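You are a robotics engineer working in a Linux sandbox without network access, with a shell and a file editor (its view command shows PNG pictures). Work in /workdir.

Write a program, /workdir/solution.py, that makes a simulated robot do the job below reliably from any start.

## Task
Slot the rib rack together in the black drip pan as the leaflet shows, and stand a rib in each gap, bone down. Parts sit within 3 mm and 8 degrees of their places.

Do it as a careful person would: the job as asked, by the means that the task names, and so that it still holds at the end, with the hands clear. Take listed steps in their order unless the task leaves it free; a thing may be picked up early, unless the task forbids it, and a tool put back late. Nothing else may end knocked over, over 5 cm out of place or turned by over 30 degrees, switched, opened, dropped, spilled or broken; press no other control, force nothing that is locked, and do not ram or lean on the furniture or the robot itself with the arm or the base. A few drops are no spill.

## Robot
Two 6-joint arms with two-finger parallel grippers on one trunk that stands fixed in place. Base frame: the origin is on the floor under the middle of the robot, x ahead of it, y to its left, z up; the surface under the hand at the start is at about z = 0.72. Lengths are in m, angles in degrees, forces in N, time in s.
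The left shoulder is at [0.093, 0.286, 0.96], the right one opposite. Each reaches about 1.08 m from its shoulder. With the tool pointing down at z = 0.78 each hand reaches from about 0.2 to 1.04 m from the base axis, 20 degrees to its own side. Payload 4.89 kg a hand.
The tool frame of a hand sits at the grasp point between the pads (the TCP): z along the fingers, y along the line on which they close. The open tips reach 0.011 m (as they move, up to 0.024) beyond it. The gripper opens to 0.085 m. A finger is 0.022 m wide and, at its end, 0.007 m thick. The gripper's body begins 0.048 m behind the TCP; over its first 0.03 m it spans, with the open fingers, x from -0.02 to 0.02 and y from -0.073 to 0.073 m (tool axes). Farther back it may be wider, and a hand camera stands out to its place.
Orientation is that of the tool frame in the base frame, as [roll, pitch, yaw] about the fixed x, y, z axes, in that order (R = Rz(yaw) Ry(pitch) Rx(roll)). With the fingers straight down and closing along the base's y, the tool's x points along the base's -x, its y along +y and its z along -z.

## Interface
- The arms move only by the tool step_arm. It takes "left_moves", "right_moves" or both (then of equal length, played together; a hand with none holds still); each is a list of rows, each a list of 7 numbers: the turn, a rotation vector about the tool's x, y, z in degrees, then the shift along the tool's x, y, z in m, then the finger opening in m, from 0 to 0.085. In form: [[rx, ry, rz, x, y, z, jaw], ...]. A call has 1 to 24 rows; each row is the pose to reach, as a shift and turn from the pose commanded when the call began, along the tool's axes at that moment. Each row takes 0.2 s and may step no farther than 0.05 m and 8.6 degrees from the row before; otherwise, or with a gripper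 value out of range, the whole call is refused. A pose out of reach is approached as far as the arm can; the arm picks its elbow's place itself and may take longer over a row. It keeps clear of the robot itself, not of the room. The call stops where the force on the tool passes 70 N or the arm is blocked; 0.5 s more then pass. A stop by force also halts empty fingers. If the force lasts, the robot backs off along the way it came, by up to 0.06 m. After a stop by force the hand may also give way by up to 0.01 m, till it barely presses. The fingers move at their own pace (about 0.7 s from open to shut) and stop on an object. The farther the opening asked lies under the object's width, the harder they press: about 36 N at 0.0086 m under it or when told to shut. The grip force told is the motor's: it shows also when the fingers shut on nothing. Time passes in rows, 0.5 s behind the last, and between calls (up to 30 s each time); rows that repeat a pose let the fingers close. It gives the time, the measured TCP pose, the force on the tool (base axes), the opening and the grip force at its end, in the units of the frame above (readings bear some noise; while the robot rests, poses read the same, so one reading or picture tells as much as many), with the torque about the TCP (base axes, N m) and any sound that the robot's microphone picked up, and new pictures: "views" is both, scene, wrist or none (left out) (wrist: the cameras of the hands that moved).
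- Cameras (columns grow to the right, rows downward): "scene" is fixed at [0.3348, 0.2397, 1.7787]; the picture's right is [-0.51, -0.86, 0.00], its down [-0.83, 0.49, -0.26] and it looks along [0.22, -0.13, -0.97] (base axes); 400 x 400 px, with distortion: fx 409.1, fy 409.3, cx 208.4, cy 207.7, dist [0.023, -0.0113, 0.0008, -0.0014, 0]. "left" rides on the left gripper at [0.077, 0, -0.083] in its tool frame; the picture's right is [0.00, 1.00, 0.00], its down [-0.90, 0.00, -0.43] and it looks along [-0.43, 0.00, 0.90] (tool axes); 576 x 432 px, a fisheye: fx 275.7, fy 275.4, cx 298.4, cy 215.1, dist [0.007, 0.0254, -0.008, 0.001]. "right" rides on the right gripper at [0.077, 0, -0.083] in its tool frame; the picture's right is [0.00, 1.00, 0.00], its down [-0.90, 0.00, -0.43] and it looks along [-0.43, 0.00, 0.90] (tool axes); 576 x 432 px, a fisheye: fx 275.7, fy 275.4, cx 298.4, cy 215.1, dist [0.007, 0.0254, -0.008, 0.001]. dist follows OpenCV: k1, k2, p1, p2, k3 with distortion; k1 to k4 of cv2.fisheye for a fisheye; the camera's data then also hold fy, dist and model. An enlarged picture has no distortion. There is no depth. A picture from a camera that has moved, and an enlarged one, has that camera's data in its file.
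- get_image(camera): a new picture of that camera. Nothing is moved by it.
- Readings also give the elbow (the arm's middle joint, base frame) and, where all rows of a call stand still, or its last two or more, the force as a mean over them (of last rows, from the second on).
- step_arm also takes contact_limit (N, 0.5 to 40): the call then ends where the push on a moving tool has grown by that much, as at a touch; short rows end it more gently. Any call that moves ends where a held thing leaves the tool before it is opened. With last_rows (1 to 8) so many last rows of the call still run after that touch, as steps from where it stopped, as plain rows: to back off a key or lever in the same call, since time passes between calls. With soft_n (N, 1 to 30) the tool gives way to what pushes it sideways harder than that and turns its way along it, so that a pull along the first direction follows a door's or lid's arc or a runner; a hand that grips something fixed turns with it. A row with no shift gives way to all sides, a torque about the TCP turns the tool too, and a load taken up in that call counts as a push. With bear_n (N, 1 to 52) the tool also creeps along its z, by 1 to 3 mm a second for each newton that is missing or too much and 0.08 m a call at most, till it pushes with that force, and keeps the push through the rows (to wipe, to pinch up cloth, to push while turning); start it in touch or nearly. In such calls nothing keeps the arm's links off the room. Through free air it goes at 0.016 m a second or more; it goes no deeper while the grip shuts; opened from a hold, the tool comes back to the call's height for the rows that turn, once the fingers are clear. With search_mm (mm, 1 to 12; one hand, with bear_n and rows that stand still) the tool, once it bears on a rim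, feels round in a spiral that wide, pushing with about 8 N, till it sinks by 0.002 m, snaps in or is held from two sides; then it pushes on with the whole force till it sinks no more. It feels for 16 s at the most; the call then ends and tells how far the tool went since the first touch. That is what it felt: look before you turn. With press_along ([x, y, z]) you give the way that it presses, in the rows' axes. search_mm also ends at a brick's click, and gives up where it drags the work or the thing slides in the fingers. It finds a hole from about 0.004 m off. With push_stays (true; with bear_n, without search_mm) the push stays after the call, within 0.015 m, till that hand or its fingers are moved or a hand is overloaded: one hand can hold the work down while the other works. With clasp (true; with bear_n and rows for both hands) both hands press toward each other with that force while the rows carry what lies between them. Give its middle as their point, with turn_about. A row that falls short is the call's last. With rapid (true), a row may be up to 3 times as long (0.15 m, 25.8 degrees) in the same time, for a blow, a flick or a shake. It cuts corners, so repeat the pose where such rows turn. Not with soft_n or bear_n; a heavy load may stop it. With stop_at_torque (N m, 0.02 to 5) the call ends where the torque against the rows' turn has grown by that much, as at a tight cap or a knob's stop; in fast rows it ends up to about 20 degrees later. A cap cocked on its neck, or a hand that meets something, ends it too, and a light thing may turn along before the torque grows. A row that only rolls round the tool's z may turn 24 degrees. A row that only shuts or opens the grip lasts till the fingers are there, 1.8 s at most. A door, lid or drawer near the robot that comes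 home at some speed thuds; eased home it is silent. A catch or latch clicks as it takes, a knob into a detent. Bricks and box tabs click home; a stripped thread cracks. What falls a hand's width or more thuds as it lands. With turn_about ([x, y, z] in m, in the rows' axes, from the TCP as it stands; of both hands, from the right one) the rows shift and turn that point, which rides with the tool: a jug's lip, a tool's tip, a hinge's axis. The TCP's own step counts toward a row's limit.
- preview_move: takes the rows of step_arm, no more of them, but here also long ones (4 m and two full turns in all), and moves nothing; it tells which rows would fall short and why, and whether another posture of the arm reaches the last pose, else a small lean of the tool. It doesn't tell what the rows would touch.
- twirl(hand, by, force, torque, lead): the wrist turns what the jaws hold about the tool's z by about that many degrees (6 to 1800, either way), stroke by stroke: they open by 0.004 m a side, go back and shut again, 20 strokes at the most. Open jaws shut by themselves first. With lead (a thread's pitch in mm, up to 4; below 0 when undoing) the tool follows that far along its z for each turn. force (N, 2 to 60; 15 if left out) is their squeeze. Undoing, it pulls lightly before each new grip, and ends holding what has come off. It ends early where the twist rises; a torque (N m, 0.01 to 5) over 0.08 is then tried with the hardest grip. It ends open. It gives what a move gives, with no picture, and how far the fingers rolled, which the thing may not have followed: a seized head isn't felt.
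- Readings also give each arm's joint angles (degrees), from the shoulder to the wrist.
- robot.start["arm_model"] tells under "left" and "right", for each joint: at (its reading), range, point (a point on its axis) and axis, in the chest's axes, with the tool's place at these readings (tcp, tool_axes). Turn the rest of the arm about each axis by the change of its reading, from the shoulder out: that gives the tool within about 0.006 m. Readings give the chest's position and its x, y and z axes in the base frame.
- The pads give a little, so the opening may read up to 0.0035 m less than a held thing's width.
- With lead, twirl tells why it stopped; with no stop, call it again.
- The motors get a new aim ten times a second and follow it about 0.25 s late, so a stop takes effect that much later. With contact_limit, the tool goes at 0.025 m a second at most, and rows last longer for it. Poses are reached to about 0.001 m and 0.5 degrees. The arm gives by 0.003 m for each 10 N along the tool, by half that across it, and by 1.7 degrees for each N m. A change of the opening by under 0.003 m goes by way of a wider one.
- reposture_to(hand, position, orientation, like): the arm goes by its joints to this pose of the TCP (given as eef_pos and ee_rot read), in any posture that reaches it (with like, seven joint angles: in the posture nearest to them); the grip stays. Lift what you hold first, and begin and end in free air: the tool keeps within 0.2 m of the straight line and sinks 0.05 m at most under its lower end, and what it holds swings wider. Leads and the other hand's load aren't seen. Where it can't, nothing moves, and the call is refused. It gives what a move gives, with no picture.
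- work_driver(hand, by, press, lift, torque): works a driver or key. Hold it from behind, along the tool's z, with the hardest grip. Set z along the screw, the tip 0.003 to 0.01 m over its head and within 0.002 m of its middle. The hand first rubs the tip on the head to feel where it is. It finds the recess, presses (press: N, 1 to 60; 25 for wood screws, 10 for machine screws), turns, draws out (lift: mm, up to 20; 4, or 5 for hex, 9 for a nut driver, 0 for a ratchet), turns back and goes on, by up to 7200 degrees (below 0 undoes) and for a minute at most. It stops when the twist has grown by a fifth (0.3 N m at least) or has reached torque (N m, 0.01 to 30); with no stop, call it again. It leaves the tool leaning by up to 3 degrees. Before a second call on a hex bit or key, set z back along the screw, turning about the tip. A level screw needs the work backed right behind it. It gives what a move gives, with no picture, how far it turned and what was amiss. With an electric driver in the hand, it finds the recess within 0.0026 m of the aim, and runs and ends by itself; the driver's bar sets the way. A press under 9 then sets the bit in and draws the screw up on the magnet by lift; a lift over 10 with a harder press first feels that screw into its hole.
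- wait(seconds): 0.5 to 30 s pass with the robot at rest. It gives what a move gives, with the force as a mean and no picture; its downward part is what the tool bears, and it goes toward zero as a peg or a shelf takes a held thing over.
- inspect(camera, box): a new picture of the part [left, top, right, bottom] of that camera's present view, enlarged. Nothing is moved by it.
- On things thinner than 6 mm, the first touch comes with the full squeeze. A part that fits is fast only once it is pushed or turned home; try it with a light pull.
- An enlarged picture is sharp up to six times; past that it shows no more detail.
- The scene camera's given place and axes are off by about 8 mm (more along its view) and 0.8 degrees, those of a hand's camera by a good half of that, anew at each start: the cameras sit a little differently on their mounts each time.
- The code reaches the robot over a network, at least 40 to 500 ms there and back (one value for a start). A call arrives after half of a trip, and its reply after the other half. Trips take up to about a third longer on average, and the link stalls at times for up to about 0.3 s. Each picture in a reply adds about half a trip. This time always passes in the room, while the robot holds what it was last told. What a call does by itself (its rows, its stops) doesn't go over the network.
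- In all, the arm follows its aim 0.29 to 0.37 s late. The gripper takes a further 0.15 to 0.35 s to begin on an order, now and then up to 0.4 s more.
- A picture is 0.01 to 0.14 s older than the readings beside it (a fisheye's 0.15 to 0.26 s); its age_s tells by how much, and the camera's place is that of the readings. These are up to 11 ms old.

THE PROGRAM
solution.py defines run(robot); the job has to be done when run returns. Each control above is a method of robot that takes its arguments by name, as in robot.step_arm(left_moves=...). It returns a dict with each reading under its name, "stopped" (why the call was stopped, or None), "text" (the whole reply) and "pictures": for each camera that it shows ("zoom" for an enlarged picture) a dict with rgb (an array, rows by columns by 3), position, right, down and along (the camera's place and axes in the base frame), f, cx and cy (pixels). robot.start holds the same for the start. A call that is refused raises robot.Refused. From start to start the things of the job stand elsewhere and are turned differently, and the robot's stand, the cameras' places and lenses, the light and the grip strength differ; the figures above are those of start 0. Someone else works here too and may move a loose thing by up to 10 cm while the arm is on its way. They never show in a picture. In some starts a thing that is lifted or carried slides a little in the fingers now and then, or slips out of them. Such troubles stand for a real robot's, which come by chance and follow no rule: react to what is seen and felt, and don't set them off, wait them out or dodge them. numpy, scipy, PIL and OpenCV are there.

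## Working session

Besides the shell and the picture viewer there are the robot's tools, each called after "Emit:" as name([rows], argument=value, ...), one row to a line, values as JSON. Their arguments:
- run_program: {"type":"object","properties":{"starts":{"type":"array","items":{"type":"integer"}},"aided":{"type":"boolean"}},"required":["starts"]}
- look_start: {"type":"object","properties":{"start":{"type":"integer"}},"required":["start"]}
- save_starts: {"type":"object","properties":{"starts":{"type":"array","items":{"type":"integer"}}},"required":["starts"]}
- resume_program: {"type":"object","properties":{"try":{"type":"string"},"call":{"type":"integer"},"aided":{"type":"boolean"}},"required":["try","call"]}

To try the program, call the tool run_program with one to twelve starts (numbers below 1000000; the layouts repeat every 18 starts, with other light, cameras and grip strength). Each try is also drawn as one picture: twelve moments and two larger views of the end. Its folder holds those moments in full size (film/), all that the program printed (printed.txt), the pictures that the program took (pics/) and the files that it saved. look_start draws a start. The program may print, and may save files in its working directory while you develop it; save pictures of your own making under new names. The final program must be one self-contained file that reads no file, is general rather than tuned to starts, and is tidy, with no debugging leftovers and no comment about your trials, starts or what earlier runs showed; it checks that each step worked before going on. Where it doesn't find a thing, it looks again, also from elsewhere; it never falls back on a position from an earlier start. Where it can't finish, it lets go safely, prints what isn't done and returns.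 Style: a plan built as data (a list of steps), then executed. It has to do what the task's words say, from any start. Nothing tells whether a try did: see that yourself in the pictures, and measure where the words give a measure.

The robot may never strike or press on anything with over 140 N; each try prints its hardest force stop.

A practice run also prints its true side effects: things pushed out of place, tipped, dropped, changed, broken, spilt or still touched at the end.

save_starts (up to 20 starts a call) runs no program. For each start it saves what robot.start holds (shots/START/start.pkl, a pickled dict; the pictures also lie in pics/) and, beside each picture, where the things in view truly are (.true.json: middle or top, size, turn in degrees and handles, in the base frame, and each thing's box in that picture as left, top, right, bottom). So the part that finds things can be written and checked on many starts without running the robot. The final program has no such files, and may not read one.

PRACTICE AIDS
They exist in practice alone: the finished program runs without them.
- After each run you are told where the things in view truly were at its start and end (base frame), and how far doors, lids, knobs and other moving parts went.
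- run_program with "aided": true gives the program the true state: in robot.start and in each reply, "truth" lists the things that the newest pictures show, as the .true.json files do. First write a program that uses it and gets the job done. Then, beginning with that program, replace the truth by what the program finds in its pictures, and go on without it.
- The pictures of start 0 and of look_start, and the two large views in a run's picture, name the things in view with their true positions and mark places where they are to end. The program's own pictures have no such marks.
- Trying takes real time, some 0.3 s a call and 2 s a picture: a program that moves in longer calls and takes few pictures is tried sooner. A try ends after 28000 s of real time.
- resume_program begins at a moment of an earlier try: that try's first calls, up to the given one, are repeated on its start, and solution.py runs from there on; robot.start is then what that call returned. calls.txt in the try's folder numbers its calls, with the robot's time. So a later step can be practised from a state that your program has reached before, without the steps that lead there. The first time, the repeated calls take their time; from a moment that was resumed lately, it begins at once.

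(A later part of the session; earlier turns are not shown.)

```bash
cd /workdir; cat src/55_looking.py src/57_grips.py
```

```text
# ---------------------------------------------------------------- looking round

# Each hand's first views: the spot (ahead, outward), its distance, and the hand's yaw, pitch and roll.
SURVEY = ((-0.02, 0.02, 0.33, 0, 0, 0), (0.03, 0.09, 0.25, -80, 0, 0), (0.08, 0.04, 0.38, -35, 30, 0),
          (-0.08, -0.06, 0.25, 0, 0, 24), (0.0, -0.08, 0.38, 70, 0, 0), (-0.04, 0.1, 0.28, 10, 10, -22))
# The leans from which a spot is studied, three at a time.
GLANCES = ((0, 0, 0), (0, 28, 14), (0, 8, -22), (50, 10, 0), (-50, 10, 0), (0, 30, -12), (20, 0, 20), (0, 18, 0),
           (-30, 0, -14))
# Spots around the pan from which the whole table is seen.
SPOTS = ((0.0, -0.28), (0.16, -0.25), (0.12, 0.0), (-0.12, -0.05), (0.0, 0.22))


def gaps():
    return [step for step in PLAN if step.part == "rib"]


class Watcher(Mover):
    """Knows where the things are: the plates in the stand (`stock`), fitted (`rack`) or elsewhere (`strays`)."""

    def __init__(self, robot):
        super().__init__(robot)
        self.first_views = [hand.view(robot.start, side) for side, hand in self.hands.items()]
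        self.pan = self.stand = None
        self.pan_dragged, self.vain_searches = False, 0
        self.stock, self.strays, self.ribs, self.rack = [], [], [], []

    def seat(self, step):
        height = SEAT_FOOT[step.part] + (SIZE[step.part][2] - SIZE["pan"][2]) / 2
        return self.pan.pose @ shift(step.across, step.along, height) @ turn("z", 90 * (step.part == "rail"))

    def things(self, but=None):
        fitted = [Thing(step.part, self.seat(step)) for step in self.rack]
        known = [*pan_pieces(self.pan), self.stand, self.leaflet, *self.stock, *self.strays, *self.ribs, *fitted]
        return [thing for thing in known if thing and thing is not but]

    def covers(self, but=None):
        """The things that may hide another's outline."""
        loads = [Thing(hand.load.kind, hand.measured @ inverse(hand.held)) for hand in self.hands.values() if hand.load]
        return [thing for thing in self.things(but) + loads if thing.kind in ("rail", "divider", "rib")]

    def in_the_way(self, thing):
        """Whether a loose part lies where the rack belongs."""
        return box_distance(body_points(thing), Thing("rack", self.pan.pose)).min() < 0

    def study(self, point, round_number=0, distance=0.26, hand=None):
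        """Three views of a spot; each round takes them from other sides."""
        hand = hand or self.nearer_hand(point)
        first = 3 * (round_number % 3)
        return [self.view_from(hand, np.array(point), distance, *lean) for lean in GLANCES[first:first + 3]]

    def survey(self, _step):
        self.pan, score = find_pan(self.first_views)
        for y in (-0.1, -0.3, 0.05):
            if score < 0.35:
                self.pan, score = find_pan(self.study((0.68, y, TABLE), 0, 0.4, self.hands["right"]))
        if score < 0.35:
            raise Trouble("the pan is not to be seen")
        self.shrub = self.pan.place[:2] + SHRUB_CORNER
        views = []
        for nearer in (0.0, 0.04):
            for side, middle in (("right", -0.14), ("left", 0.02)):
                hand = self.hands[side]
                for ahead, out, distance, yaw, pitch, roll in SURVEY:
                    spot = self.pan.place + (ahead - nearer, middle + out * hand.outward, 0)
                    views.append(self.view_from(hand, spot, distance + nearer, yaw * hand.outward, pitch, roll))
            marks = calibrate(views)
            if len(marks) > 400:
                break
        else:
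            raise Trouble("the cameras do not agree with each other")
        self.leaflet, rough = find_leaflet(marks, self.pan), self.pan
        self.locate_pan(views)
        if apart(rough.pose, self.pan.pose)[0] < 0.025:
            self.shrub = self.pan.place[:2] + SHRUB_CORNER
        self.ribs = self.ribs_seen(views, self.pan.place + (0.03, -0.08, 0), (0.3, 0.45))
        self.stand = find_stand(views[-6:], self.pan.place + (0, 0.25, 0))[0]
        self.locate_plates(0)

    def locate_pan(self, views, hand=None):
        for round_number in range(4):
            if round_number or not views:
                views = self.study(self.pan.place, round_number, 0.33, hand)
            pan, score = find_pan(views)
            pan.pose, share, count = fit_pan(pan, views, self.covers())
            if score > 0.3 and share > 0.68 - 0.03 * round_number and count > 100:
                for rib in filter(self.in_the_way, self.ribs):
                    rib.pose = pan.pose @ inverse(self.pan.pose) @ rib.pose
                self.pan, self.pan_dragged = pan, False
                return
        raise Trouble("the pan is not to be seen")

    def check_pan(self, view):
        """Follows the pan if it has crept, and finds it anew if it has been moved."""
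        pose, share, count = refine_pan(self.pan, [view], [self.stand, *self.covers()])
        if share > 0.68 and count > 50 and apart(self.pan.pose, pose)[0] < 0.002:
            self.pan.pose = between(self.pan.pose, pose, 0.4 * share ** 2)
        else:
            self.locate_pan([], view.hand)

    def locate_plates(self, round_number):
        hand = self.nearer_hand(self.stand.place)
        yaw, pitch, roll = GLANCES[round_number % len(GLANCES)]
        views = [self.view_from(hand, carry(self.stand.pose, spot), 0.25, yaw, pitch + more, roll)
                 for spot, more in (((-0.02, -0.04, 0.02), 0), ((0.03, 0.04, 0.03), 20), ((-0.04, 0.05, 0.03), 0))]
        # A plate that lies on the stand hides its edge, so its last known place counts for something.
        pose, share, _ = refine_stand(self.stand, views, self.strays)
        fits = [(Thing("stand", pose), share + 0.1), find_stand(views, self.stand.place)]
        kinds = [kind for kind in CHAMFER if self.wanted(kind)]
        finds = [(find_plates(views, stand, kinds, self.stock), stand, share) for stand, share in fits if share > 0.3]
        self.stock, self.stand, _ = max(finds, key=lambda find: 0.15 * len(find[0]) + find[2],
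                                        default=([], self.stand, 0))
        self.strays = [plate for plate in self.strays if not overlaps(plate, self.stock)]

    def wanted(self, kind):
        """How many plates of a kind are still to be fitted."""
        return sum(step.part == kind and step not in self.rack for step in PLAN)

    def missing(self, kind):
        """How many plates of a kind are not accounted for."""
        return self.wanted(kind) - sum(plate.kind == kind for plate in self.stock + self.strays)

    def face(self, plate):
        """Three views of a plate from the side to which its upper face is turned."""
        ahead, left, _ = np.degrees(np.arcsin(plate.pose[:3, 1])) * np.sign(plate.pose[2, 1])
        pitch, roll, hand = np.clip(-ahead, 0, 20), np.clip(-left, -22, 22), self.nearer_hand(plate.place)
        return [self.view_from(hand, plate.place, 0.23, 0, pitch + more, roll + aside)
                for more, aside in ((-10, 10), (12, 0), (-10, -10))]

    def locate_strays(self, kind, point):
        """Finds the missing plates that lie around a point. A doubtful find has to show in new views as well."""
        point = np.array([point[0], point[1], TABLE + 0.03])
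        views = self.study(point, self.vain_searches, 0.28) + self.study(point, self.vain_searches + 1, 0.28)
        while self.missing(kind) > 0:
            things = self.things()
            plate, score = find_fallen(kind, views, point, things)
            if 0.34 < score < 0.52:
                facing = self.face(plate)
                plate, _ = rate_fallen(plate, facing + best_views(views, plate.place, 4), things)
                score = rate_fallen(plate, facing, things)[1] + 0.1
                views = views + facing
            if score < 0.52:
                return
            self.strays.append(bedded(settle_lean(plate, views, things), things))

    def gather(self, kind, near):
        """Looks for the plates of a kind till all are accounted for: in the stand, near a point, then everywhere."""
        spots = [near, self.stand.place, self.pan.place, *(self.pan.place + (*spot, 0) for spot in SPOTS)]
        for round_number, spot in enumerate(spots):
            if round_number < 3:
                self.locate_plates(round_number)
            if self.missing(kind) > 0:
                if round_number == 0:
                    with suppress(Trouble):
                        self.locate_pan([])
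                self.locate_strays(kind, spot)
            if self.missing(kind) <= 0:
                return
        self.vain_searches += 1

    def ribs_seen(self, views, centre, half=(0.2, 0.2)):
        """The ribs that these views show around a centre, but for those printed on the leaflet."""
        found = find_ribs(views, centre, half, [thing for thing in self.covers() if thing.kind != "rib"], self.ribs)
        return [rib for rib in found if not self.leaflet or box_distance(rib.place, self.leaflet) > 0.012]

    def locate_ribs(self, point, round_number=0):
        """Finds anew the ribs that lie around a point; one that has toppled is also seen from its end and its side."""
        views = self.study((point[0], point[1], TABLE + 0.04), round_number)
        found = self.ribs_seen(views, point)
        toppled = [rib for rib in found if tilt(rib.pose) > 15 or rib.place[2] > TABLE + 0.08]
        for rib, (aside, pitch) in product(toppled[:2], ((0, 35), (90, 20))):
            yaw = (heading(levelled(rib.pose)) + aside + 90) % 180 - 90
            views.append(self.view_from(self.nearer_hand(rib.place), rib.place, 0.25, yaw, pitch))
        if toppled:
            found = self.ribs_seen(views, point)
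        kept = [rib for rib in self.ribs if np.abs(rib.place - point)[:2].max() > 0.13
                or self.in_the_way(rib) and tilt(rib.pose) < 5 and looks_meaty(rib, views)]
        self.ribs = found + [rib for rib in kept if clear_of(rib, found)]

    def gather_ribs(self, near, first_round=0):
        """Looks for the ribs till all are accounted for: near a point from all sides, then everywhere."""
        spots = [near, near, *(self.pan.place + (*spot, 0) for spot in SPOTS)]
        for round_number, spot in enumerate(spots, first_round):
            self.locate_ribs(spot, round_number)
            if len(self.ribs) >= len(gaps()):
                return

    def confirm(self, thing, views):
        """Fits a thing where it is thought to be. Returns how far off that was, or None if it is not there."""
        stands, seen = tilt(thing.pose) < 15, False
        if thing.kind == "rib":
            pose, share, count = refine_rib(thing, views, self.covers(thing))
            seen = share > (0.62 if stands else 0.45) and count > 30
        elif not stands:
            pose, share = refine_fallen(thing, views, self.things(thing), LEVEL)
            seen = share > 0.38
        if not seen and thing.kind != "rib" and tilt(thing.pose) < 60:
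            pose, share = refine_plate(thing, views, 0.03 if stands else 0.005)
            seen = share > 0.45
        if not seen:
            return None
        off, thing.pose = apart(thing.pose, pose)[0], pose
        return off
# ---------------------------------------------------------------- choosing a grip or a push

# The ways in which a part may be gripped, the plainest first: lean along and across it, place along it, depth, opening.
GRIPS = {
    "rail": ((0, 12, -12, 24), (0,), (0, 0.015, -0.015, 0.03, -0.03), (0.018, 0.014), (0.018,)),
    "divider": ((0, 15, 30, 38, 45), (0,), (0, -0.012, -0.024), (0.028, 0.022), (0.02,)),
    "rib": ((0, 15, -15, 28, -28), (0,), (0, 0.02, -0.02), (0.016, 0.013), (0.06, 0.052, 0.046, 0.043)),
    "far rib": ((0, 15, -15, 28, -28), (0, 10, -10, 18, -18, 25, -25), (0, 0.02, -0.02), (0.032, 0.026),
                (0.07, 0.06, 0.052)),
    "stray rail": ((0, 15), (0,), (0, 0.022, -0.022, 0.036, -0.036, 0.05, -0.05), (0.018, 0.013), (0.018, 0.012)),
    "stray divider": ((0, 15, 30), (0,), (0, 0.022, -0.022, 0.034, -0.034), (0.028, 0.02, 0.015), (0.02, 0.014)),
    "stray rib": ((0, 15, -15, 28, -28, 38), (0,), (0, 0.022, -0.022), (0.016, 0.013), (0.066, 0.054, 0.044)),
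    "lying rail": ((0,), (0,), (0.028, -0.028, 0.04, -0.04, 0.014, -0.014, 0), (0,), (0.048, 0.043)),
    "lying divider": ((0,), (0,), (0.028, -0.028, 0.016, -0.016), (0,), (0.075, 0.071)),
    "lying rib": ((0, 15, 28), (0,), (0.028, -0.028, 0.04, -0.04), (0.026, 0.02), (0.076, 0.066, 0.06)),
}
# Where a part may pass from hand to hand: shift ahead of the pan's middle, shift to the left, yaw.
STATIONS = [(x, y, yaw) for yaw in (0, 35, -35) for x, y in ((0, 0), (-0.07, -0.05), (-0.07, -0.16), (-0.04, -0.26))]


@dataclass
class Grip:
    """`local` is the tool in the thing's frame, and `up` the way in that frame from which it comes.

    The open fingers come in `aside` of that place. `goal` is where the grip brings the thing, `reverse`
    says that it arrives end for end, and `then` is the grip with which the other hand takes it over there.
    """

    hand: Hand
    local: np.ndarray
    up: np.ndarray
    aside: float
    opening: float
    goal: np.ndarray
    reverse: bool
    cost: float
    then: "Grip" = None

    def tool(self, thing, short=0.0):
        return thing.pose @ moved(self.local, short * self.up + (0, self.aside, 0))


def grip_pose(size, pitch, roll, offset, depth):
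    """The tool in a thing's frame, with its lowest finger corner `depth` under the thing's top."""
    lean = downward(0, pitch, roll)
    tips = carry(lean, lattice((-0.011, 0.011), (-size[1] / 2, size[1] / 2), [tip_reach(size[1])]))
    return shift(offset - 0.012 * lean[0, 2], -0.012 * lean[1, 2], size[2] / 2 - depth - tips[:, 2].min()) @ lean


def lift_to_carry(thing):
    """How far a thing has to rise to pass over everything on the table."""
    return max(CARRY_FOOT - thing.place[2] + half_height(thing), 0.05)


def cheapest(plans):
    return min(filter(None, plans), key=lambda plan: plan.cost, default=None)


def squared(found, planned):
    """The planned hold of a thing, moved and leaned in the pads' plane to where the tool was found."""
    error = untwist(inverse(planned) @ found)
    return planned @ twist(error * [1, 0, 1, 0, 1, 0])


@dataclass
class Push:
    hand: Hand
    thing: Thing
    tool: np.ndarray
    stroke: np.ndarray
    cost: float = 0.0


class Planner(Watcher):
    """Chooses how to get hold of a part."""

    def allows(self, hand, tool):
        """Whether an arm can take a pose, clear of the shrub and with its wrist clear of all on the table."""
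        _, joint, side, stretch = hand.limb(tool)
        if stretch > hand.STRETCH or joint[2] < TABLE + 0.105 or self.room(hand, tool) <= 0:
            return False
        wrist = joint - np.outer((0, 0.067, 0.134), side)
        return joint[2] > CARRY_FOOT + 0.07 or all(box_distance(wrist, thing).min() > 0.08 for thing in self.things())

    def choose_grip(self, thing, goal, others, ways, side=0, hands=None, end=0):
        """The plainest grip with which one arm can take the thing and bring it to the goal, or None.

        `side` turns the grip about the thing's length, for a thing that does not stand the right way up;
        the sign of `end` asks for a hold toward that end of the goal.
        """
        ways, face = GRIPS[ways], turn("x", side)
        size = thing.size[[0, 2, 1]] if side % 180 else thing.size
        options = sorted(((pitch / 25) ** 2 + 0.1 * (pitch < 0) + abs(roll) / 7 + abs(abs(offset) - ways[2][0]) / 0.015
                          + (ways[3][0] - depth) / 0.006 + (ways[4][0] - opening) / 0.012,
                          pitch, roll, offset, depth, opening) for pitch, roll, offset, depth, opening in product(*ways))
        rises, best = (lift_to_carry(thing), lift_to_carry(thing.at(goal))), None
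        # A thing that is nearly at its goal is approached from there, where its neighbours leave most room.
        miss = carry(inverse(thing.pose), goal[:3, 3])
        aside = np.clip(miss[1], -0.002, 0.002) if np.linalg.norm(miss) < 0.008 else 0.0
        for (cost, *shape, opening), half_turn in product(options, (0, 180)):
            if best and cost >= best.cost:
                break
            local = face @ turn("z", half_turn) @ grip_pose(size, *shape)
            take, gap = thing.pose @ shift(y=aside) @ local, None
            for hand, reverse in product(hands or self.hands.values(), (False, True)):
                put = goal @ turn("z", 180 * reverse) @ local
                poses = [take, put, raised(take, rises[0]), raised(put, rises[1])]
                yaws = np.abs([heading(take), heading(put)])
                if (yaws.max() > (150 if side else 125) or max(take[2, 2], put[2, 2]) > -0.5
                        or end * carry(inverse(goal), put[:3, 3])[0] < -0.001
                        or not all(self.allows(hand, pose) for pose in poses)):
                    continue
                if gap is None:
                    way_in = sweep(take, 0.03 * (thing.pose @ face)[:3, 2])
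                    gap = clearance(way_in, opening, others, 0.007 * (size[2] < 0.01))
                least = min(gap, clearance([put], round(size[1] + 0.004, 4), others) + 0.003)
                room = min(self.room(hand, pose) for pose in poses)
                total = (cost + max(0.02 - room, 0) / 0.015 + max(0.004 - least, 0) / 0.001 + yaws.sum() / 400
                         + 0.3 * hand.parked)
                if least > 0 and (best is None or total < best.cost):
                    best = Grip(hand, local, face[:3, 2], aside, opening, goal, reverse, total)
        return best

    def choose_turn(self, thing, goal, others, side):
        """The grips with which a thing on its side is stood up: it passes from hand to hand, leaning halfway."""
        def crowd(station):
            below = np.array([*station[:2, 3], TABLE + 0.05])
            return sum(box_distance(below, other) < 0.06 for other in others if other.kind in ("rib", "divider"))

        best = None
        stations = [shift(*(self.pan.place[:2] + (x, y)), CARRY_FOOT + 0.04) @ turn("z", yaw) for x, y, yaw in STATIONS]
        # A rib is not passed on over the rack or other ribs if there is room elsewhere.
        for number, level in enumerate(sorted(stations, key=crowd) if thing.kind == "rib" else stations):
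            if best and best.cost < 4 + 0.3 * number:
                break
            for giver, end in product(self.hands.values(), (-1, 1)):
                station = level @ turn("x", 45 * giver.outward)
                grip = self.choose_grip(thing, station, others, "lying " + thing.kind, side, [giver], end)
                if grip:
                    tool = station @ turn("z", 180 * grip.reverse) @ grip.local
                    body = Thing("gripper", tool @ shift(z=FINGER_TIP - SIZE["gripper"][2] / 2))
                    grip.then = self.choose_grip(thing.at(station), goal, [body, *others], "stray " + thing.kind,
                                                 0, [self.other(giver)])
                if grip and grip.then:
                    grip.cost += grip.then.cost + 0.3 * number
                    best = cheapest([best, grip])
        return best

    def plan_grip(self, thing, goal, others=None):
        """The best way to bring a part to its goal however it lies, or None."""
        others = self.things(but=thing) if others is None else others
        if thing.fumbles > 1:
            return None
        if tilt(thing.pose) < 5 and thing not in self.strays:
            return self.choose_grip(thing, goal, others, thing.kind)
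        direct = tilt(thing.pose) < 58 and self.choose_grip(thing, goal, others, "stray " + thing.kind)
        return direct or cheapest(self.choose_turn(thing, goal, others, side) for side in (90, -90)
                                  if tilt(thing.pose @ turn("x", side)) < 50)

    def choose_push(self, thing, others, way, spots):
        """The plainest pose from which a shut hand can push the thing this way at one of the spots, or None."""
        ahead, bearing = unit(way), np.degrees(np.arctan2(way[1], way[0]))
        for pitch, gap, spot, yaw in product((0, -28, 28, -38, 38, -48, 48), (0.02, 0.03), spots,
                                             (90, -90, 0, 180, 65, -65, 115, -115, 45, -45, 135, -135)):
            tip = spot - gap * ahead + (0.011 * abs(np.sin(np.radians(pitch))) - 0.002) * UP
            tool = shift(*tip) @ downward(bearing + yaw, pitch) @ shift(z=-FINGER_TIP)
            stroke = way + (gap - 0.01) * ahead
            poses = [raised(pose, rise) for pose in (tool, moved(tool, stroke)) for rise in (0, 0.08)]
            hands = [hand for hand in self.hands.values() if all(self.allows(hand, pose) for pose in poses)]
            if (hands and abs(heading(tool)) < 150
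                    and clearance(sweep(raised(tool, 0.005), 0.045 * UP), 0, [thing, *others]) > 0.003
                    and clearance(sweep(raised(tool, 0.005), stroke), 0, others) > 0.003):
                return Push(max(hands, key=lambda hand: self.room(hand, tool)), thing, tool, stroke)
        return None

    def slides_freely(self, thing, others, way):
        """Whether a thing can slide this way without running into another or toward the table's edges."""
        path = np.array([body_points(thing.at(pose)) for pose in sweep(thing.pose, way)])
        gaps = [box_distance(path, other).min(axis=1) for other in others if box_distance(thing.place, other) < 0.3]
        before, after = (np.abs(place - self.pan.place) - (0.14, 0.3, 1) for place in (thing.place, thing.place + way))
        return (all(gap.min() > min(gap[0], 0.004) - 0.003 for gap in gaps)
                and (after <= np.maximum(before, 0) + 0.005).all())

    def plan_push(self, thing, goal):
        """The push after which a part is easiest to grip; failing that, one that makes it lie differently."""
        others, half, best = self.things(but=thing), thing.size / 2, None
        axes = [0] + [axis for axis in (1, 2) if abs(thing.pose[2, axis]) < 0.5 and half[axis] > 0.01]
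        for distance, axis, sign in product((0.025, 0.04, 0.06, 0.1, 0.15, 0.18), axes, (1, -1)):
            way = distance * unit(sign * thing.pose[:3, axis] * [1, 1, 0])
            if best and best.cost < distance / 0.06 or not self.slides_freely(thing, others, way):
                continue
            asides = [(0, 0, -share * half[2]) for share in (0, 0.4, 0.7)] if axis == 0 else lattice((0, 0.02, -0.02), [0], [0])
            push = self.choose_push(thing, others, way, carry(thing.pose, asides - sign * half * np.eye(3)[axis]))
            if push:
                after = thing.at(moved(thing.pose, way))
                on_stand = [(np.abs(carry(inverse(self.stand.pose), place)[:2]) < self.stand.size[:2] / 2 - 0.015).all()
                            for place in (thing.place, after.place)]
                grip = on_stand[0] == on_stand[1] and self.plan_grip(after, goal, others)
                push.cost = grip.cost + distance / 0.06 if grip else 30 + abs(distance - 0.06)
                best = cheapest([best, push])
        return best
```

```bash
cd /workdir; cat src/60_handling.py src/65_job.py src/70_plan.py
```

```text
# ---------------------------------------------------------------- taking and setting down

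# The ribs are set this share farther apart than their gaps, so that the opening fingers clear their neighbours.
RIB_SPREAD = 0.011


class Dropped(Exception):
    """A part has left the fingers on the way, over this place."""

    def __init__(self, place):
        super().__init__()
        self.place = place


class Handler(Planner):
    """Takes, carries and sets down the parts. A hand's `held` is its tool in the frame of its `load`."""

    def knows(self, thing):
        return thing in self.stock + self.strays + self.ribs

    def forget(self, thing):
        for group in (self.stock, self.strays, self.ribs):
            if thing in group:
                group.remove(thing)

    def take(self, thing, grip):
        """Looks at the thing from ever nearer, grips it and lifts it. Returns the hand that has it then, or None."""
        hand, views = grip.hand, []
        over = grip.tool(thing, 0.04)
        over = raised(over, max(lift_to_carry(thing) - 0.06, CARRY_FOOT - TABLE - clearance([over], 0.05, []), 0.01))
        hand.jaw = max(grip.opening, 0.05)
        for pose in [self.within_reach(hand, shift(y=-0.09) @ over)] * (thing.kind != "rib") + [over]:
            self.travel(hand, pose)
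            views.append(hand.look())
        off = self.confirm(thing, views)
        if off is not None and off < 0.012:
            hand.jaw = grip.opening
            hand.move(grip.tool(thing, 0.04), settle=2)
            off = self.confirm(thing, views + [hand.look()])
            if off is not None and off < 0.004:
                if self.close_on(thing, grip):
                    self.lift(thing, grip)
                    return self.hand_over(hand, grip) if grip.then else hand
                thing.fumbles += 1
            hand.move(grip.tool(thing, 0.04), step=0.012)
            hand.move(raised(hand.aim, max(over[2, 3] - hand.aim[2, 3], 0)))
        if off is None:
            self.forget(thing)
        return None

    def close_on(self, thing, grip):
        """Brings the fingers round a thing and shuts them. Returns whether they hold it."""
        hand, flat = grip.hand, np.abs(grip.up) @ thing.size < 0.01
        hand.move(grip.tool(thing, 0.034))
        touched = hand.move(grip.tool(thing), step=0.005, contact_limit=6)
        if touched and not (flat and apart(hand.measured, grip.tool(thing))[0] < 0.003):
            return False
        hand.held = grip.local
        # A flat plate is pinched by its edges: the tips feel for what bears it, and grow longer as they shut.
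        if flat and (touched or hand.move(grip.tool(thing, -0.009), step=0.002, contact_limit=3)):
            hand.move(hand.aim @ shift(z=tip_reach(grip.opening) - tip_reach(hand.span(thing)) + 0.001))
        hand.set_jaw(max(hand.span(thing) - 0.012, 0))
        if not hand.holds(thing):
            hand.set_jaw(grip.opening)
            return False
        # The pads centre the thing and square it to themselves; along them it stays where it was.
        hand.held = turn("z", 180 * grip.reverse) @ squared(inverse(thing.pose) @ hand.measured, grip.local)
        return True

    def lift(self, thing, grip):
        hand, out = grip.hand, 0.02 * thing.pose[:3, :3] @ grip.up
        hand.load, rise = thing, lift_to_carry(thing)
        thing.pose = thing.pose @ turn("z", 180 * grip.reverse)
        self.forget(thing)
        hand.move(moved(hand.aim, out), step=0.01)
        self.carry(hand, raised(hand.aim, rise - out[2]))

    def hand_over(self, giver, grip):
        """Passes the held thing to the other hand, which grips it from its top. Returns that hand."""
        taker = grip.then.hand
        self.carry(giver, grip.goal @ giver.held, settle=2)
        for _ in range(3):
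            thing = giver.load.at(giver.measured @ inverse(giver.held))
            taker.jaw = grip.then.opening
            self.go(taker, grip.then.tool(thing, 0.09))
            held = self.close_on(thing, grip.then)
            if held:
                break
            taker.move(grip.then.tool(thing, 0.09), step=0.015)
            giver.play([giver.aim])
            self.check_hold(giver)
        else:
            raise Trouble("a part does not pass from hand to hand")
        taker.load, giver.load = thing.at(grip.then.goal), None
        giver.set_jaw(grip.opening)
        giver.move(giver.aim @ shift(z=-0.03), step=0.01)
        giver.move(giver.aim @ shift(z=-0.08))
        return taker

    def check_hold(self, hand):
        if not hand.holds(hand.load):
            hand.load = None
            raise Dropped(hand.measured[:3, 3])

    def carry(self, hand, goal, settle=0):
        self.check_hold(hand)
        self.travel(hand, goal, settle)
        self.check_hold(hand)

    def follow_slide(self, hand, view):
        """Notes how a rib has slid between the pads."""
        rib = Thing("rib", hand.measured @ inverse(hand.held))
        pose, share, count = refine_rib(rib, [view], (), (0.01, 0, 0.01, 0, 0.08, 0), (0.012, 0.006, 0.003, 0.0015))
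        if share > 0.6 and count > 30:
            hand.held = inverse(pose) @ hand.measured

    def lower(self, hand, step):
        """Brings the held part over its seat and lowers it till it touches. Returns the tool's pose for the seat."""
        part = hand.load
        self.carry(hand, raised(self.seat(step) @ hand.held, lift_to_carry(part.at(self.seat(step)))), settle=2)
        view = hand.look()
        if part.kind == "rib":
            self.follow_slide(hand, view)
        self.check_pan(view)
        goal = self.seat(step) @ shift(y=RIB_SPREAD * step.along * (part.kind == "rib")) @ hand.held
        self.carry(hand, raised(goal, lift_to_carry(part.at(self.seat(step)))))
        self.carry(hand, raised(goal, ENTRY[part.kind] + 0.018))
        if not hand.move(raised(goal, NARROWS[part.kind] + 0.004), step=0.004, contact_limit=5):
            over = hand.trimmed(raised(goal, NARROWS[part.kind] + 0.003))
            hand.move(over, hand.trimmed(raised(goal, -0.002)), step=0.003, contact_limit=5)
        return goal

    def work_in(self, hand, goal, width):
        """Presses a plate that has caught on a rim and feels for its slot. Returns how far it stays short."""
        def short():
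            return hand.measured[2, 3] - goal[2, 3]

        for spiral in (0, width, width, width):
            before = short()
            if before < 0.0025 or not hand.holds(hand.load):
                break
            hand.bear_down(spiral)
            self.pan_dragged = self.pan_dragged or spiral > 0
            if spiral and before - short() < 0.002:
                break
        return short()

    def centre(self, hand, goal):
        """Slides a rib on the rails by what the arm has missed."""
        for _ in range(2):
            miss = (goal[:3, 3] - hand.measured[:3, 3]) * (1, 1, 0)
            if 0.0006 < np.linalg.norm(miss) < 0.003:
                hand.move(moved(hand.aim, 0.8 * miss), settle=1)

    def let_go(self, hand):
        hand.load = None
        hand.set_jaw(hand.width + (0.0034 if hand.width > 0.01 else 0.009))
        hand.move(raised(hand.aim, 0.036), step=0.012)

    def set_down(self, hand, place):
        """Lowers the held thing onto this place and lets go."""
        thing, goal = hand.load, place @ hand.held
        self.carry(hand, raised(goal, lift_to_carry(thing.at(place))))
        self.carry(hand, raised(goal, 0.03))
        hand.move(raised(goal, -0.012), step=0.004, contact_limit=5)
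        self.let_go(hand)
        hand.move(raised(hand.aim, 0.05))
        thing.pose = place

    def feel_height(self, hand, step):
        """Presses lightly on a plate. Returns how far its top stands over where it belongs, or None."""
        seat, size = self.seat(step), SIZE[step.part]
        choices = [seat @ turn("z", half) @ grip_pose(size, pitch, 0, 0.014 * (step.part == "rail"), 0)
                   for pitch in (0, 15, 30) for half in (0, 180)]
        tool = min(choices, key=lambda pose: (abs(heading(pose) - heading(hand.aim)) > 60) + (not hand.reaches(raised(pose, 0.085))))
        hand.jaw = 0.0
        hand.move(raised(hand.aim, 0.012), raised(tool, max(hand.aim[2, 3] - tool[2, 3], 0.03)), settle=2)
        touched = hand.move(raised(tool, -0.005), step=0.003, contact_limit=6)
        height = hand.measured[2, 3] - tool[2, 3]
        hand.move(raised(tool, 0.085))
        return height if touched else None

    def shove(self, push):
        """Pushes a thing along with the shut fingers, as far as it goes easily."""
        hand, tool = push.hand, push.tool
        hand.jaw = 0.0
        self.travel(hand, raised(tool, max(CARRY_FOOT + 0.02 - tool[2, 3], 0.08)))
        hand.move(raised(tool, 0.045))
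        if hand.move(tool, step=0.005, contact_limit=5):
            hand.move(raised(hand.aim, 0.001))
        if hand.aim[2, 3] < tool[2, 3] + 0.005:
            hand.move(moved(hand.aim, push.stroke), step=0.005, contact_limit=6)
            hand.move(moved(hand.aim, -0.006 * unit(push.stroke)))
        hand.move(raised(hand.aim, 0.09))
        self.forget(push.thing)
        return push.thing.place + push.stroke
# ---------------------------------------------------------------- the steps

TRIES = 10


class Job(Handler):
    def __init__(self, robot):
        super().__init__(robot)
        self.free_spots = []

    def fit_plate(self, step):
        for _ in range(TRIES):
            try:
                hand = self.fetch_plate(step)
                if hand and self.insert(hand, step):
                    return
            except Dropped as drop:
                self.gather(step.part, drop.place)
        raise Trouble(f"a {step.part} could not be fitted")

    def plates_for(self, step):
        """The plates that may go to this seat, in the order of the stand; one that lies in the pan has to go first."""
        stock = sorted(self.stock, key=lambda plate: carry(inverse(self.stand.pose), plate.place) @ (0.1, 1, 0))
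        plates = [plate for plate in stock + self.strays if plate.kind == step.part]
        return [plate for plate in plates if self.in_the_way(plate)] or plates

    def fetch_plate(self, step):
        """Takes the next plate that can be gripped, or else shifts one. Returns the hand that holds it, or None."""
        plates, seat = self.plates_for(step), self.seat(step)
        if not plates and self.vain_searches > 3:
            raise Trouble(f"a {step.part} is not to be found")
        for plate in plates:
            grip = self.plan_grip(plate, seat)
            if grip:
                hand = self.take(plate, grip)
                if not hand and not self.knows(plate):
                    self.gather(step.part, plate.place)
                return hand
        plates.sort(key=lambda plate: plate in self.stock)
        push = next(filter(None, (self.plan_push(plate, seat) for plate in plates)), None)
        near = self.shove(push) if push else (plates or [self.stand])[0].place
        self.strays = [plate for plate in self.strays if np.linalg.norm(plate.place - near) > 0.15]
        self.gather(step.part, near)
        return None

    def insert(self, hand, step):
        """Slots the held plate in, lets go and feels for its top. Returns whether it sits where it belongs."""
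        for width in (4, 7, 10):
            if self.work_in(hand, self.lower(hand, step), width) < ENTRY[step.part] - 0.004:
                break
            self.carry(hand, raised(hand.aim, 0.06))
            self.locate_pan([], hand)
        else:
            raise Trouble(f"a {step.part} does not go in")
        self.let_go(hand)
        if self.pan_dragged:
            hand.move(raised(hand.aim, 0.05))
            self.locate_pan([], hand)
        height = self.feel_height(hand, step)
        if height is None:
            self.gather(step.part, self.seat(step)[:3, 3])
        elif abs(height) > 0.0015:
            self.strays.append(Thing(step.part, raised(self.seat(step), height)))
        else:
            self.rack.append(step)
        return step in self.rack

    def rib_in(self, step):
        """The rib that stands upright in this step's gap, or None."""
        for rib in self.ribs:
            along, across, over = np.abs(carry(inverse(self.seat(step)), rib.place))
            if along < 0.05 and across < 0.02 and over < 0.008 and tilt(rib.pose) < 10:
                return rib
        return None

    def sits_well(self, step, play):
        rib = self.rib_in(step)
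        if rib is None:
            return False
        angle = apart(levelled(rib.pose), self.seat(step))[1]
        return np.linalg.norm((rib.place - self.seat(step)[:3, 3])[:2]) < play and min(angle, 180 - angle) < 4

    def stand_rib(self, step):
        for attempt in range(TRIES):
            if self.sits_well(step, 0.002 + 0.0002 * min(attempt, 4)):
                return
            rib = self.rib_in(step) or self.next_rib(step)
            grip = rib and self.plan_grip(rib, self.seat(step))
            try:
                if not grip:
                    self.gather_ribs(self.rearrange(rib, step) if rib else self.pan.place, attempt)
                elif not self.bring_rib(rib, grip, step) and not self.knows(rib):
                    self.gather_ribs(rib.place, attempt)
            except Dropped as drop:
                self.gather_ribs(drop.place)
        raise Trouble("a rib could not be stood in its gap")

    def next_rib(self, step):
        """The loose rib that is easiest to take, or None; those that lie on the rack go first, from the top."""
        def effort(rib):
            grip = tilt(rib.pose) < 58 and self.plan_grip(rib, self.seat(step))
            return -rib.place[2] * self.in_the_way(rib), grip.cost if grip else 50 + tilt(rib.pose)

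        standing = [self.rib_in(other) for other in gaps()]
        return min((rib for rib in self.ribs if rib not in standing), key=effort, default=None)

    def bring_rib(self, rib, grip, step):
        """Takes a rib and stands it in a gap, unless something lies there. Returns whether it was taken."""
        place, hand = rib.pose, self.take(rib, grip)
        if not hand:
            return False
        if place[2, 3] < TABLE + 0.04 and tilt(place) < 5:
            self.free_spots.append(place)
        goal = self.lower(hand, step)
        if hand.measured[2, 3] < goal[2, 3] + 0.02:
            self.centre(hand, goal)
            self.let_go(hand)
            self.check_rib(hand, step)
        else:
            self.carry(hand, raised(hand.aim, 0.04))
            self.ribs.append(self.put_back(hand))
            self.gather_ribs(self.seat(step)[:3, 3], 1)
        return True

    def vacant_spots(self, but=None):
        """The places on the table where an earlier rib stood and nothing lies now."""
        others = self.things(but)
        return [spot for spot in self.free_spots if all(box_distance(spot[:3, 3], other) > 0.03 for other in others)]

    def put_back(self, hand):
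        """Sets what a hand holds down on a vacant spot, or else where it came from. Returns that thing."""
        thing = hand.load
        spots = [spot @ turn("z", half) for spot in self.vacant_spots() for half in (0, 180)]
        spots = [spot for spot in spots if all(self.allows(hand, raised(spot @ hand.held, rise)) for rise in (0, 0.11))]
        self.set_down(hand, min(spots, key=lambda spot: abs(heading(spot @ hand.held)), default=thing.pose))
        return thing

    def rearrange(self, rib, step):
        """Moves a rib that cannot be taken straight to its gap. Returns where to look for it then.

        It is set down where an earlier one stood, tipped onto its side if it is upside down, or pushed along.
        """
        others, upside_down = self.things(but=rib), tilt(rib.pose) > 130
        spots = self.vacant_spots(but=rib) + ([levelled(rib.pose)] if upside_down and not self.in_the_way(rib) else [])
        if upside_down:
            goals = [raised(spot, 0.004) @ turn("x", roll) for spot in spots for roll in (125, -125)]
            grip = cheapest(self.choose_grip(rib, goal, others, "stray rib", 180) for goal in goals)
        else:
            grip = tilt(rib.pose) < 20 and cheapest(self.choose_grip(rib, spot, others, "far rib") for spot in spots)
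        if grip:
            if self.take(rib, grip):
                self.set_down(grip.hand, grip.goal)
            return rib.place
        push = self.plan_push(rib, self.seat(step))
        return self.shove(push) if push else rib.place

    def check_rib(self, hand, step):
        """Looks from straight above at the rib in a gap."""
        hand.jaw = 0.085
        self.travel(hand, self.within_reach(hand, raised(self.seat(step), 0.106) @ downward()))
        view = hand.look()
        self.forget(self.rib_in(step))
        self.check_pan(view)
        rib = Thing("rib", self.seat(step))
        if self.confirm(rib, [view]) is None:
            self.gather_ribs(rib.place)
        else:
            self.ribs = [rib] + [other for other in self.ribs if box_distance(other.place, rib) > 0]

    def count_ribs(self, _step):
        """Looks at the ribs from nearby, and searches the table if any is missing."""
        studied = []
        for rib in list(self.ribs):
            if all(np.abs(rib.place - spot).max() > 0.11 for spot in studied):
                group = [other.place for other in self.ribs if np.abs(other.place - rib.place).max() < 0.22]
                middle = (np.min(group, axis=0) + np.max(group, axis=0)) / 2
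                studied.append(np.clip(middle, rib.place - 0.11, rib.place + 0.11))
                self.locate_ribs(studied[-1])
        if len(self.ribs) < len(gaps()):
            self.gather_ribs(self.pan.place + (*SPOTS[0], 0), 1)

    def inspect(self, _step):
        """Looks over the ribs till all stand well, and sets right any that a later one has nudged."""
        for round_number in range(5):
            hand = self.nearer_hand(self.pan.place)
            for step in gaps():
                self.check_rib(hand, step)
            ends = self.view_from(hand, self.pan.place + 0.05 * UP, 0.25, heading(self.pan.pose), 28)
            for rib in filter(None, map(self.rib_in, gaps())):
                if bone_evidence(rib.pose, [ends]) < -0.15:
                    rib.pose = rib.pose @ turn("x", 180)
            amiss = [step for step in gaps() if not self.sits_well(step, 0.0022 + 0.0002 * round_number)]
            if not amiss:
                return
            for step in amiss:
                self.stand_rib(step)
        raise Trouble("the ribs do not stay in the middle of their gaps")

    def withdraw(self, _step=None):
        """Puts back what a hand still holds, and parks the hands."""
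        for hand in sorted(self.hands.values(), key=lambda hand: hand.parked):
            if hand.load:
                with suppress(Dropped):
                    self.put_back(hand)
            hand.jaw = 0.085 if hand.aim[2, 3] > CARRY_FOOT + 0.03 else hand.jaw
            hand.move(raised(hand.aim, max(CARRY_FOOT + 0.06 - hand.aim[2, 3], 0)))
            self.park(hand)
# ---------------------------------------------------------------- the plan

@dataclass(frozen=True)
class Step:
    """One step of the job: the method of Job that does it, and the part with its place in the pan."""

    name: str
    action: str
    part: str = ""
    across: float = 0.0
    along: float = 0.0


PLAN = [
    Step("finding the pan, the plates and the ribs", "survey"),
    *[Step(f"rail {n} in its clips", "fit_plate", "rail", across=across)
      for n, across in enumerate((0.035, -0.035), 1)],
    *[Step(f"divider {n} across the rails", "fit_plate", "divider", along=along)
      for n, along in enumerate((-0.11, -0.055, 0.0, 0.055, 0.11), 1)],
    Step("a close look at the ribs", "count_ribs"),
    *[Step(f"a rib in gap {n}", "stand_rib", "rib", along=along)
      for n, along in enumerate((0.0825, 0.0275, -0.0275, -0.0825), 1)],
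    Step("the last look at the ribs", "inspect"),
    Step("hands clear", "withdraw"),
]


def run(robot):
    job = Job(robot)
    for number, step in enumerate(PLAN):
        try:
            getattr(job, step.action)(step)
        except (Trouble, robot.Refused) as reason:
            print(f"Stopped: {reason}. Not done: {'; '.join(left.name for left in PLAN[number:])}.")
            with suppress(Trouble, robot.Refused):
                job.withdraw()
            return
```

```bash
cd /workdir/dev; cat t.py; echo -----; cat t2.py; echo -----; cat ds.py; echo ----; cat acc.py; echo ----; cat build.py; ls ../runs | tail -30
```

```text
from ds import *
import prog
from multiprocessing import Pool
np.set_printoptions(suppress=True,precision=2,linewidth=200)
P=[(0.1893,0.3093,0.0105,-0.0063),(0.1893,0.3093,0.0115,-0.0063),(0.1893,0.3093,0.012,-0.0063),(0.19,0.31,0.012,-0.0063),(0.1886,0.3086,0.012,-0.0063),(0.1893,0.3093,0.013,-0.0063),(0.1893,0.3093,0.012,-0.009),(0.1893,0.3093,0.012,-0.003)]
def one(d):
    r=Run(d); out={}
    its=[i for i in r.items if ('lower' in i[0]['stack'] or 'check_rib' in i[0]['stack'] or 'locate_pan' in i[0]['stack']) and 'gather_ribs' not in i[0]['stack']][:30]
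    for it in its:
        v=r.view(it)
        if not v.get('pan'): continue
        p=v.get('pan')[0]
        if abs(heading(p.pose))>0.5: continue
        cov=[t for t in v.truth if t.kind!='pan' and t.tilt<5]
        kind='study' if 'locate_pan' in v.stack else 'rib' if 'check_rib' in v.stack else 'lowrib' if 'bring_rib' in v.stack else 'lower'
        for k,(a,b,h1,h0) in enumerate(P):
            prog.PAN_BODY=np.vstack([rounded_ring(a,b, 0.017, height) for height in (h1,h0)])
            pose,share,count=refine_pan(p,[v],cov)
            out.setdefault((kind,k),[]).append([*((pose[:2,3]-p.place[:2])*1000),share])
    return out
ds=[d for p in('023_*','024_*','025_*','026_*','021_*') for d in sorted(glob.glob('/workdir/runs/'+p)) if os.path.exists(d+'/mount.pkl')]
res=Pool(2).map(one,ds)
for k,p in enumerate(P):
    print(p,end=' ')
    for kind in('lower','lowrib','rib','study'):
        A=np.vstack([o[kind,k] for o in res if (kind,k) in o]); print('|',kind,A[:,:2].mean(0),A[:,:2].std(0),np.percentile(A[:,2],3).round(2),end=' ')
    print()
-----
from ds import *
from multiprocessing import Pool
import prog
def one(d):
    r=Run(d); out=[]
    its=[i for i in r.items if 'locate_pan' in i[0]['stack']]
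    for k in range(0,min(len(its),12),3):
        vs=[r.view(i) for i in its[k:k+3]]
        if not vs[0].get('pan'): continue
        p=vs[0].get('pan')[0]; cov=[t for t in vs[0].truth if t.kind not in('pan','stand') and t.tilt<5]
        pan,score=find_pan(vs); pose,share,count=fit_pan(pan,vs,cov)
        out.append([*((pose[:2,3]-p.place[:2])*1000),share,count,score])
    return r.name,np.array(out)
ds=[d for p in('023_*','024_*','025_*','026_*') for d in sorted(glob.glob('/workdir/runs/'+p)) if os.path.exists(d+'/mount.pkl')]
res=Pool(2).map(one,ds)
A=np.vstack([o for n,o in res if len(o)])
print(len(A),'rms',np.sqrt((A[:,:2]**2).mean(0)),'max',np.abs(A[:,:2]).max(0),np.percentile(A[:,2],(0,5,50)),np.percentile(A[:,4],(0,5,50)))
-----
import sys,os,json,glob,pickle,importlib,time
sys.path.insert(0,'/workdir/dev')
import subprocess
parts=[open(f).read().rstrip('\n') for f in sorted(glob.glob('/workdir/src/[0-9]*.py'))]
open('/workdir/dev/prog.py','w').write('\n\n\n'.join(parts)+'\n')
from prog import *
import prog
from PIL import Image
np.set_printoptions(suppress=True,precision=2,linewidth=200)
K={'long slotted rail':'rail','divider plate':'divider','rubbed beef rib':'rib','black drip pan':'pan','grooved plate stand':'stand'}
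class H:
    def __init__(s,side): s.side=side; s.mount=np.eye(4); s.load=None
def things(T):
    out=[]
    for t in T:
        if t['name'] not in K: continue
        k=K[t['name']]; x=Thing(k,shift(*t['centre'])@turn('z',(t['yaw']+(90 if k in('pan','stand') else 0)+90)%180-90)); x.tilt=t['tilt']; out.append(x)
    return out
class Run:
    def __init__(s,name,cal=True):
        s.dir=glob.glob(f'/workdir/runs/{name}')[0] if not name.startswith('/') else name; s.name=os.path.basename(s.dir)
        s.log=pickle.load(open(s.dir+'/log.pkl','rb')); s.hands={k:H(k) for k in('left','right')}; s.items=[]; last=None
        for e in s.log:
            if 'note' in e: continue
            if 'left_eef_pos' in e: last=e
            for p in e['pics']:
                side=p if p!='zoom' else e['kw']['camera']
                if side in s.hands: s.items.append((e,last,p,side))
        s.files={}
        for p in('left','right','zoom'):
            fs=sorted(glob.glob(f'{s.dir}/pics/*_{p}.png'),key=lambda f:int(os.path.basename(f).split('_')[0])); its=[i for i in s.items if i[2]==p]
            if len(fs)!=len(its): print('count',s.name,p,len(fs),len(its))
            for f,i in zip(fs,its): s.files[i[0]['call'],p]=f[:-4]
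        s.items=[i for i in s.items if (i[0]['call'],i[2]) in s.files]
        f=s.dir+'/mount.pkl'
        if cal and os.path.exists(f):
            for k,m in pickle.load(open(f,'rb')).items(): s.hands[k].mount=m
    def view(s,item):
        e,last,p,side=item; f=s.files[e['call'],p]
        d=json.load(open(f+'.json')); d['rgb']=np.array(Image.open(f+'.png').convert('RGB'))
        T=shift(*last[side+'_eef_pos']); T[:3,:3]=Rotation.from_euler('xyz',last[side+'_ee_rot'],degrees=True).as_matrix()
        v=View(s.hands[side],d,T,last[side+'_width']); v.call=e['call']; v.truth=things(e['truth']); v.stack=e['stack']; v.run=s
        v.get=lambda k:[t for t in v.truth if t.kind==k]
        return v
    def views(s,*words,no=()): return [s.view(i) for i in s.items if all(w in i[0]['stack'] for w in words) and not any(w in i[0]['stack'] for w in no)]
    def start(s): return [s.view(i) for i in s.items if i[0]['call']==0]
    def at(s,c): return [s.view(i) for i in s.items if i[0]['call']==c][0]
def runs(*pats,**k): return [Run(d,**k) for p in (pats or ('013_*','014_*')) for d in sorted(glob.glob('/workdir/runs/'+p)) if os.path.exists(d+'/log.pkl')]
def sheet(ims,cols,f='/tmp/m1.png'):
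    ims=[np.dstack([i]*3) if i.ndim==2 else i for i in ims]; h=max(i.shape[0] for i in ims); w=max(i.shape[1] for i in ims)
    W=np.zeros((h*((len(ims)+cols-1)//cols),w*cols,3),np.uint8)
    for k,i in enumerate(ims): W[(k//cols)*h:(k//cols)*h+i.shape[0],(k%cols)*w:(k%cols)*w+i.shape[1]]=np.clip(i,0,255)
    Image.fromarray(W).save(f)
def shot(i):
    from reach import truth
    st=pickle.load(open(f'/workdir/shots/{i}/start.pkl','rb')); out=[]
    for side in('left','right'):
        T=shift(*st[side+'_eef_pos']); T[:3,:3]=Rotation.from_euler('xyz',st[side+'_ee_rot'],degrees=True).as_matrix()
        v=View(H(side),st['pictures'][side],T,0.085); v.truth=things([t for t in truth(i) if 'centre' in t]); v.get=lambda k,v=v:[t for t in v.truth if t.kind==k]; out.append(v)
    return out
def crop(v,pose,half=0.095,n=420,lines=(),img=None):
    c=pose[:3,3]; z=unit(c-v.eye); x=unit(pose[:3,0]-z*(z@pose[:3,0])); y=np.cross(z,x); g=np.linspace(-half,half,n)
    W=c+g[None,:,None]*x+g[:,None,None]*y
    im=np.ascontiguousarray(np.clip(v.sample(v.rgb if img is None else img,W),0,255).astype(np.uint8))
    if im.ndim==2: im=np.dstack([im]*3)
    for P,col in lines:
        r=P-v.eye; r=r/(r@z)[:,None]*np.linalg.norm(c-v.eye)+v.eye-c
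        for a,b in zip(r@x,r@y): cv2.circle(im,(int(round((a+half)/2/half*(n-1))),int(round((b+half)/2/half*(n-1)))),1,col,-1)
    return im
----
from ds import *
from multiprocessing import Pool
np.set_printoptions(suppress=True,precision=2,linewidth=200)
def one(d):
    r=Run(d); its=[i for i in r.items if 'inspect' in i[0]['stack'] and i[0]['stack'][1:3]==['look','check_rib'] or 'inspect' in i[0]['stack'] and i[0]['stack'][:2]==['look','check_rib']]
    if len(its)<4: return None
    vs=[r.view(i) for i in its[-4:]]; T={}
    for v in vs:
        for t in v.truth: T[t.kind,tuple(np.round(t.place/0.027))]=t
    T=list(T.values()); pan=[t for t in T if t.kind=='pan']; D=[t for t in T if t.kind=='divider']; R=[t for t in T if t.kind=='rail']
    if not pan: return None
    pan=pan[0]; c=[pan.place[:2]]*2
    for t in R: c.append(t.place[:2]-(0.035*np.sign(t.place[0]-pan.place[0]),0))
    for t in D: c.append(t.place[:2]-(0,0.055*np.round((t.place[1]-pan.place[1])/0.055)))
    c=np.mean(c,0); out=[]
    for v,st in zip(vs,gaps()):
        nom=c+(0,st.along); rib=min([t for t in T if t.kind=='rib'],key=lambda t:np.linalg.norm(t.place[:2]-nom))
        pp,sh,n=refine_pan(pan,[v],[t for t in T if t.kind!='pan'])
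        rp,sh2,n2=refine_rib(rib,[v],[t for t in T if t.kind in('rib','divider') and t is not rib])
        out.append([*(rib.place[:2]-nom)*1000,*(pp[:2,3]-c)*1000,*(rp[:2,3]-rib.place[:2])*1000,heading(pan.pose)])
    return r.name,np.array(out)
if __name__=='__main__':
    ds=[d for p in(sys.argv[1:] or ['02[0-6]_*']) for d in sorted(glob.glob('/workdir/runs/'+p)) if os.path.exists(d+'/mount.pkl')]
    res=[x for x in Pool(2).map(one,ds) if x]
    for n,o in res: print(n,'true x',o[:,0],'y',o[:,1],'pan',o[:,2:4].mean(0),'rib',o[:,4:6].mean(0),o[0,6].round())
    A=np.vstack([o for n,o in res if abs(o[0,6])<0.5]); print(len(A),'mean',A.mean(0),'sd',A.std(0)); print('dist',np.percentile(np.hypot(A[:,0],A[:,1]),(50,90,97,100)))
    print('rel',(A[:,4:6]-A[:,2:4]).mean(0),(A[:,4:6]-A[:,2:4]).std(0))
----
import sys,glob
parts=[open(f).read().rstrip('\n') for f in sorted(glob.glob('/workdir/src/[0-9]*.py'))]
src='\n\n\n'.join(parts)+'\n'
open('/workdir/dev/prog.py','w').write(src)
for extra in sys.argv[1:]: src+='\n\n'+open(f'/workdir/dev/{extra}.py').read()
open('/workdir/solution.py','w').write(src)
compile(src,'solution','exec'); print(len(src.split('\n')),'lines')
025_start176
025_start177
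025_start178
025_start179
025_start180
025_start181
025_start182
025_start183
026_start148
026_start153
026_start175
026_start176
026_start182
026_start184
026_start185
026_start186
026_start187
026_start188
027_start189
027_start190
027_start191
027_start192
027_start193
027_start194
027_start195
027_start196
027_start197
027_start198
027_start199
027_start200
```

```bash
cd /workdir/dev; export OMP_NUM_THREADS=1 OPENBLAS_NUM_THREADS=1; sed -i 's/^P=.*/P=[(0.1893,0.3093,0.0105,-0.0063),(0.1888,0.3088,0.0115,-0.0063),(0.1888,0.3088,0.0115,-0.009),(0.1886,0.3086,0.0113,-0.009),(0.189,0.309,0.0117,-0.009)]/' t.py; time python3 t.py
```

```text
(0.1893, 0.3093, 0.0105, -0.0063) | lower [0.33 0.22] [0.67 0.93] 0.85 | lowrib [0.54 0.04] [0.56 0.68] 0.82 | rib [0.54 0.  ] [0.54 0.67] 0.89 | study [-0.22  0.39] [0.64 0.72] 0.84 
(0.1888, 0.3088, 0.0115, -0.0063) | lower [0.04 0.29] [0.71 1.01] 0.82 | lowrib [0.22 0.1 ] [0.57 0.69] 0.8 | rib [0.21 0.04] [0.54 0.7 ] 0.89 | study [-0.59  0.43] [0.69 0.73] 0.84 
(0.1888, 0.3088, 0.0115, -0.009) | lower [0.06 0.28] [0.7  1.02] 0.83 | lowrib [0.25 0.1 ] [0.55 0.69] 0.81 | rib [0.22 0.04] [0.54 0.7 ] 0.89 | study [-0.21  0.36] [0.61 0.78] 0.85 
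(0.1886, 0.3086, 0.0113, -0.009) | lower [0.13 0.26] [0.7  1.03] 0.83 | lowrib [0.27 0.07] [0.54 0.72] 0.8 | rib [0.25 0.03] [0.53 0.71] 0.9 | study [-0.17  0.35] [0.62 0.77] 0.85 
(0.189, 0.309, 0.0117, -0.009) | lower [-0.03  0.32] [0.72 1.04] 0.83 | lowrib [0.23 0.13] [0.57 0.68] 0.8 | rib [0.2  0.05] [0.55 0.7 ] 0.89 | study [-0.25  0.37] [0.61 0.77] 0.85 
real	0m55.511s
user	1m42.409s
sys	0m1.325s
```

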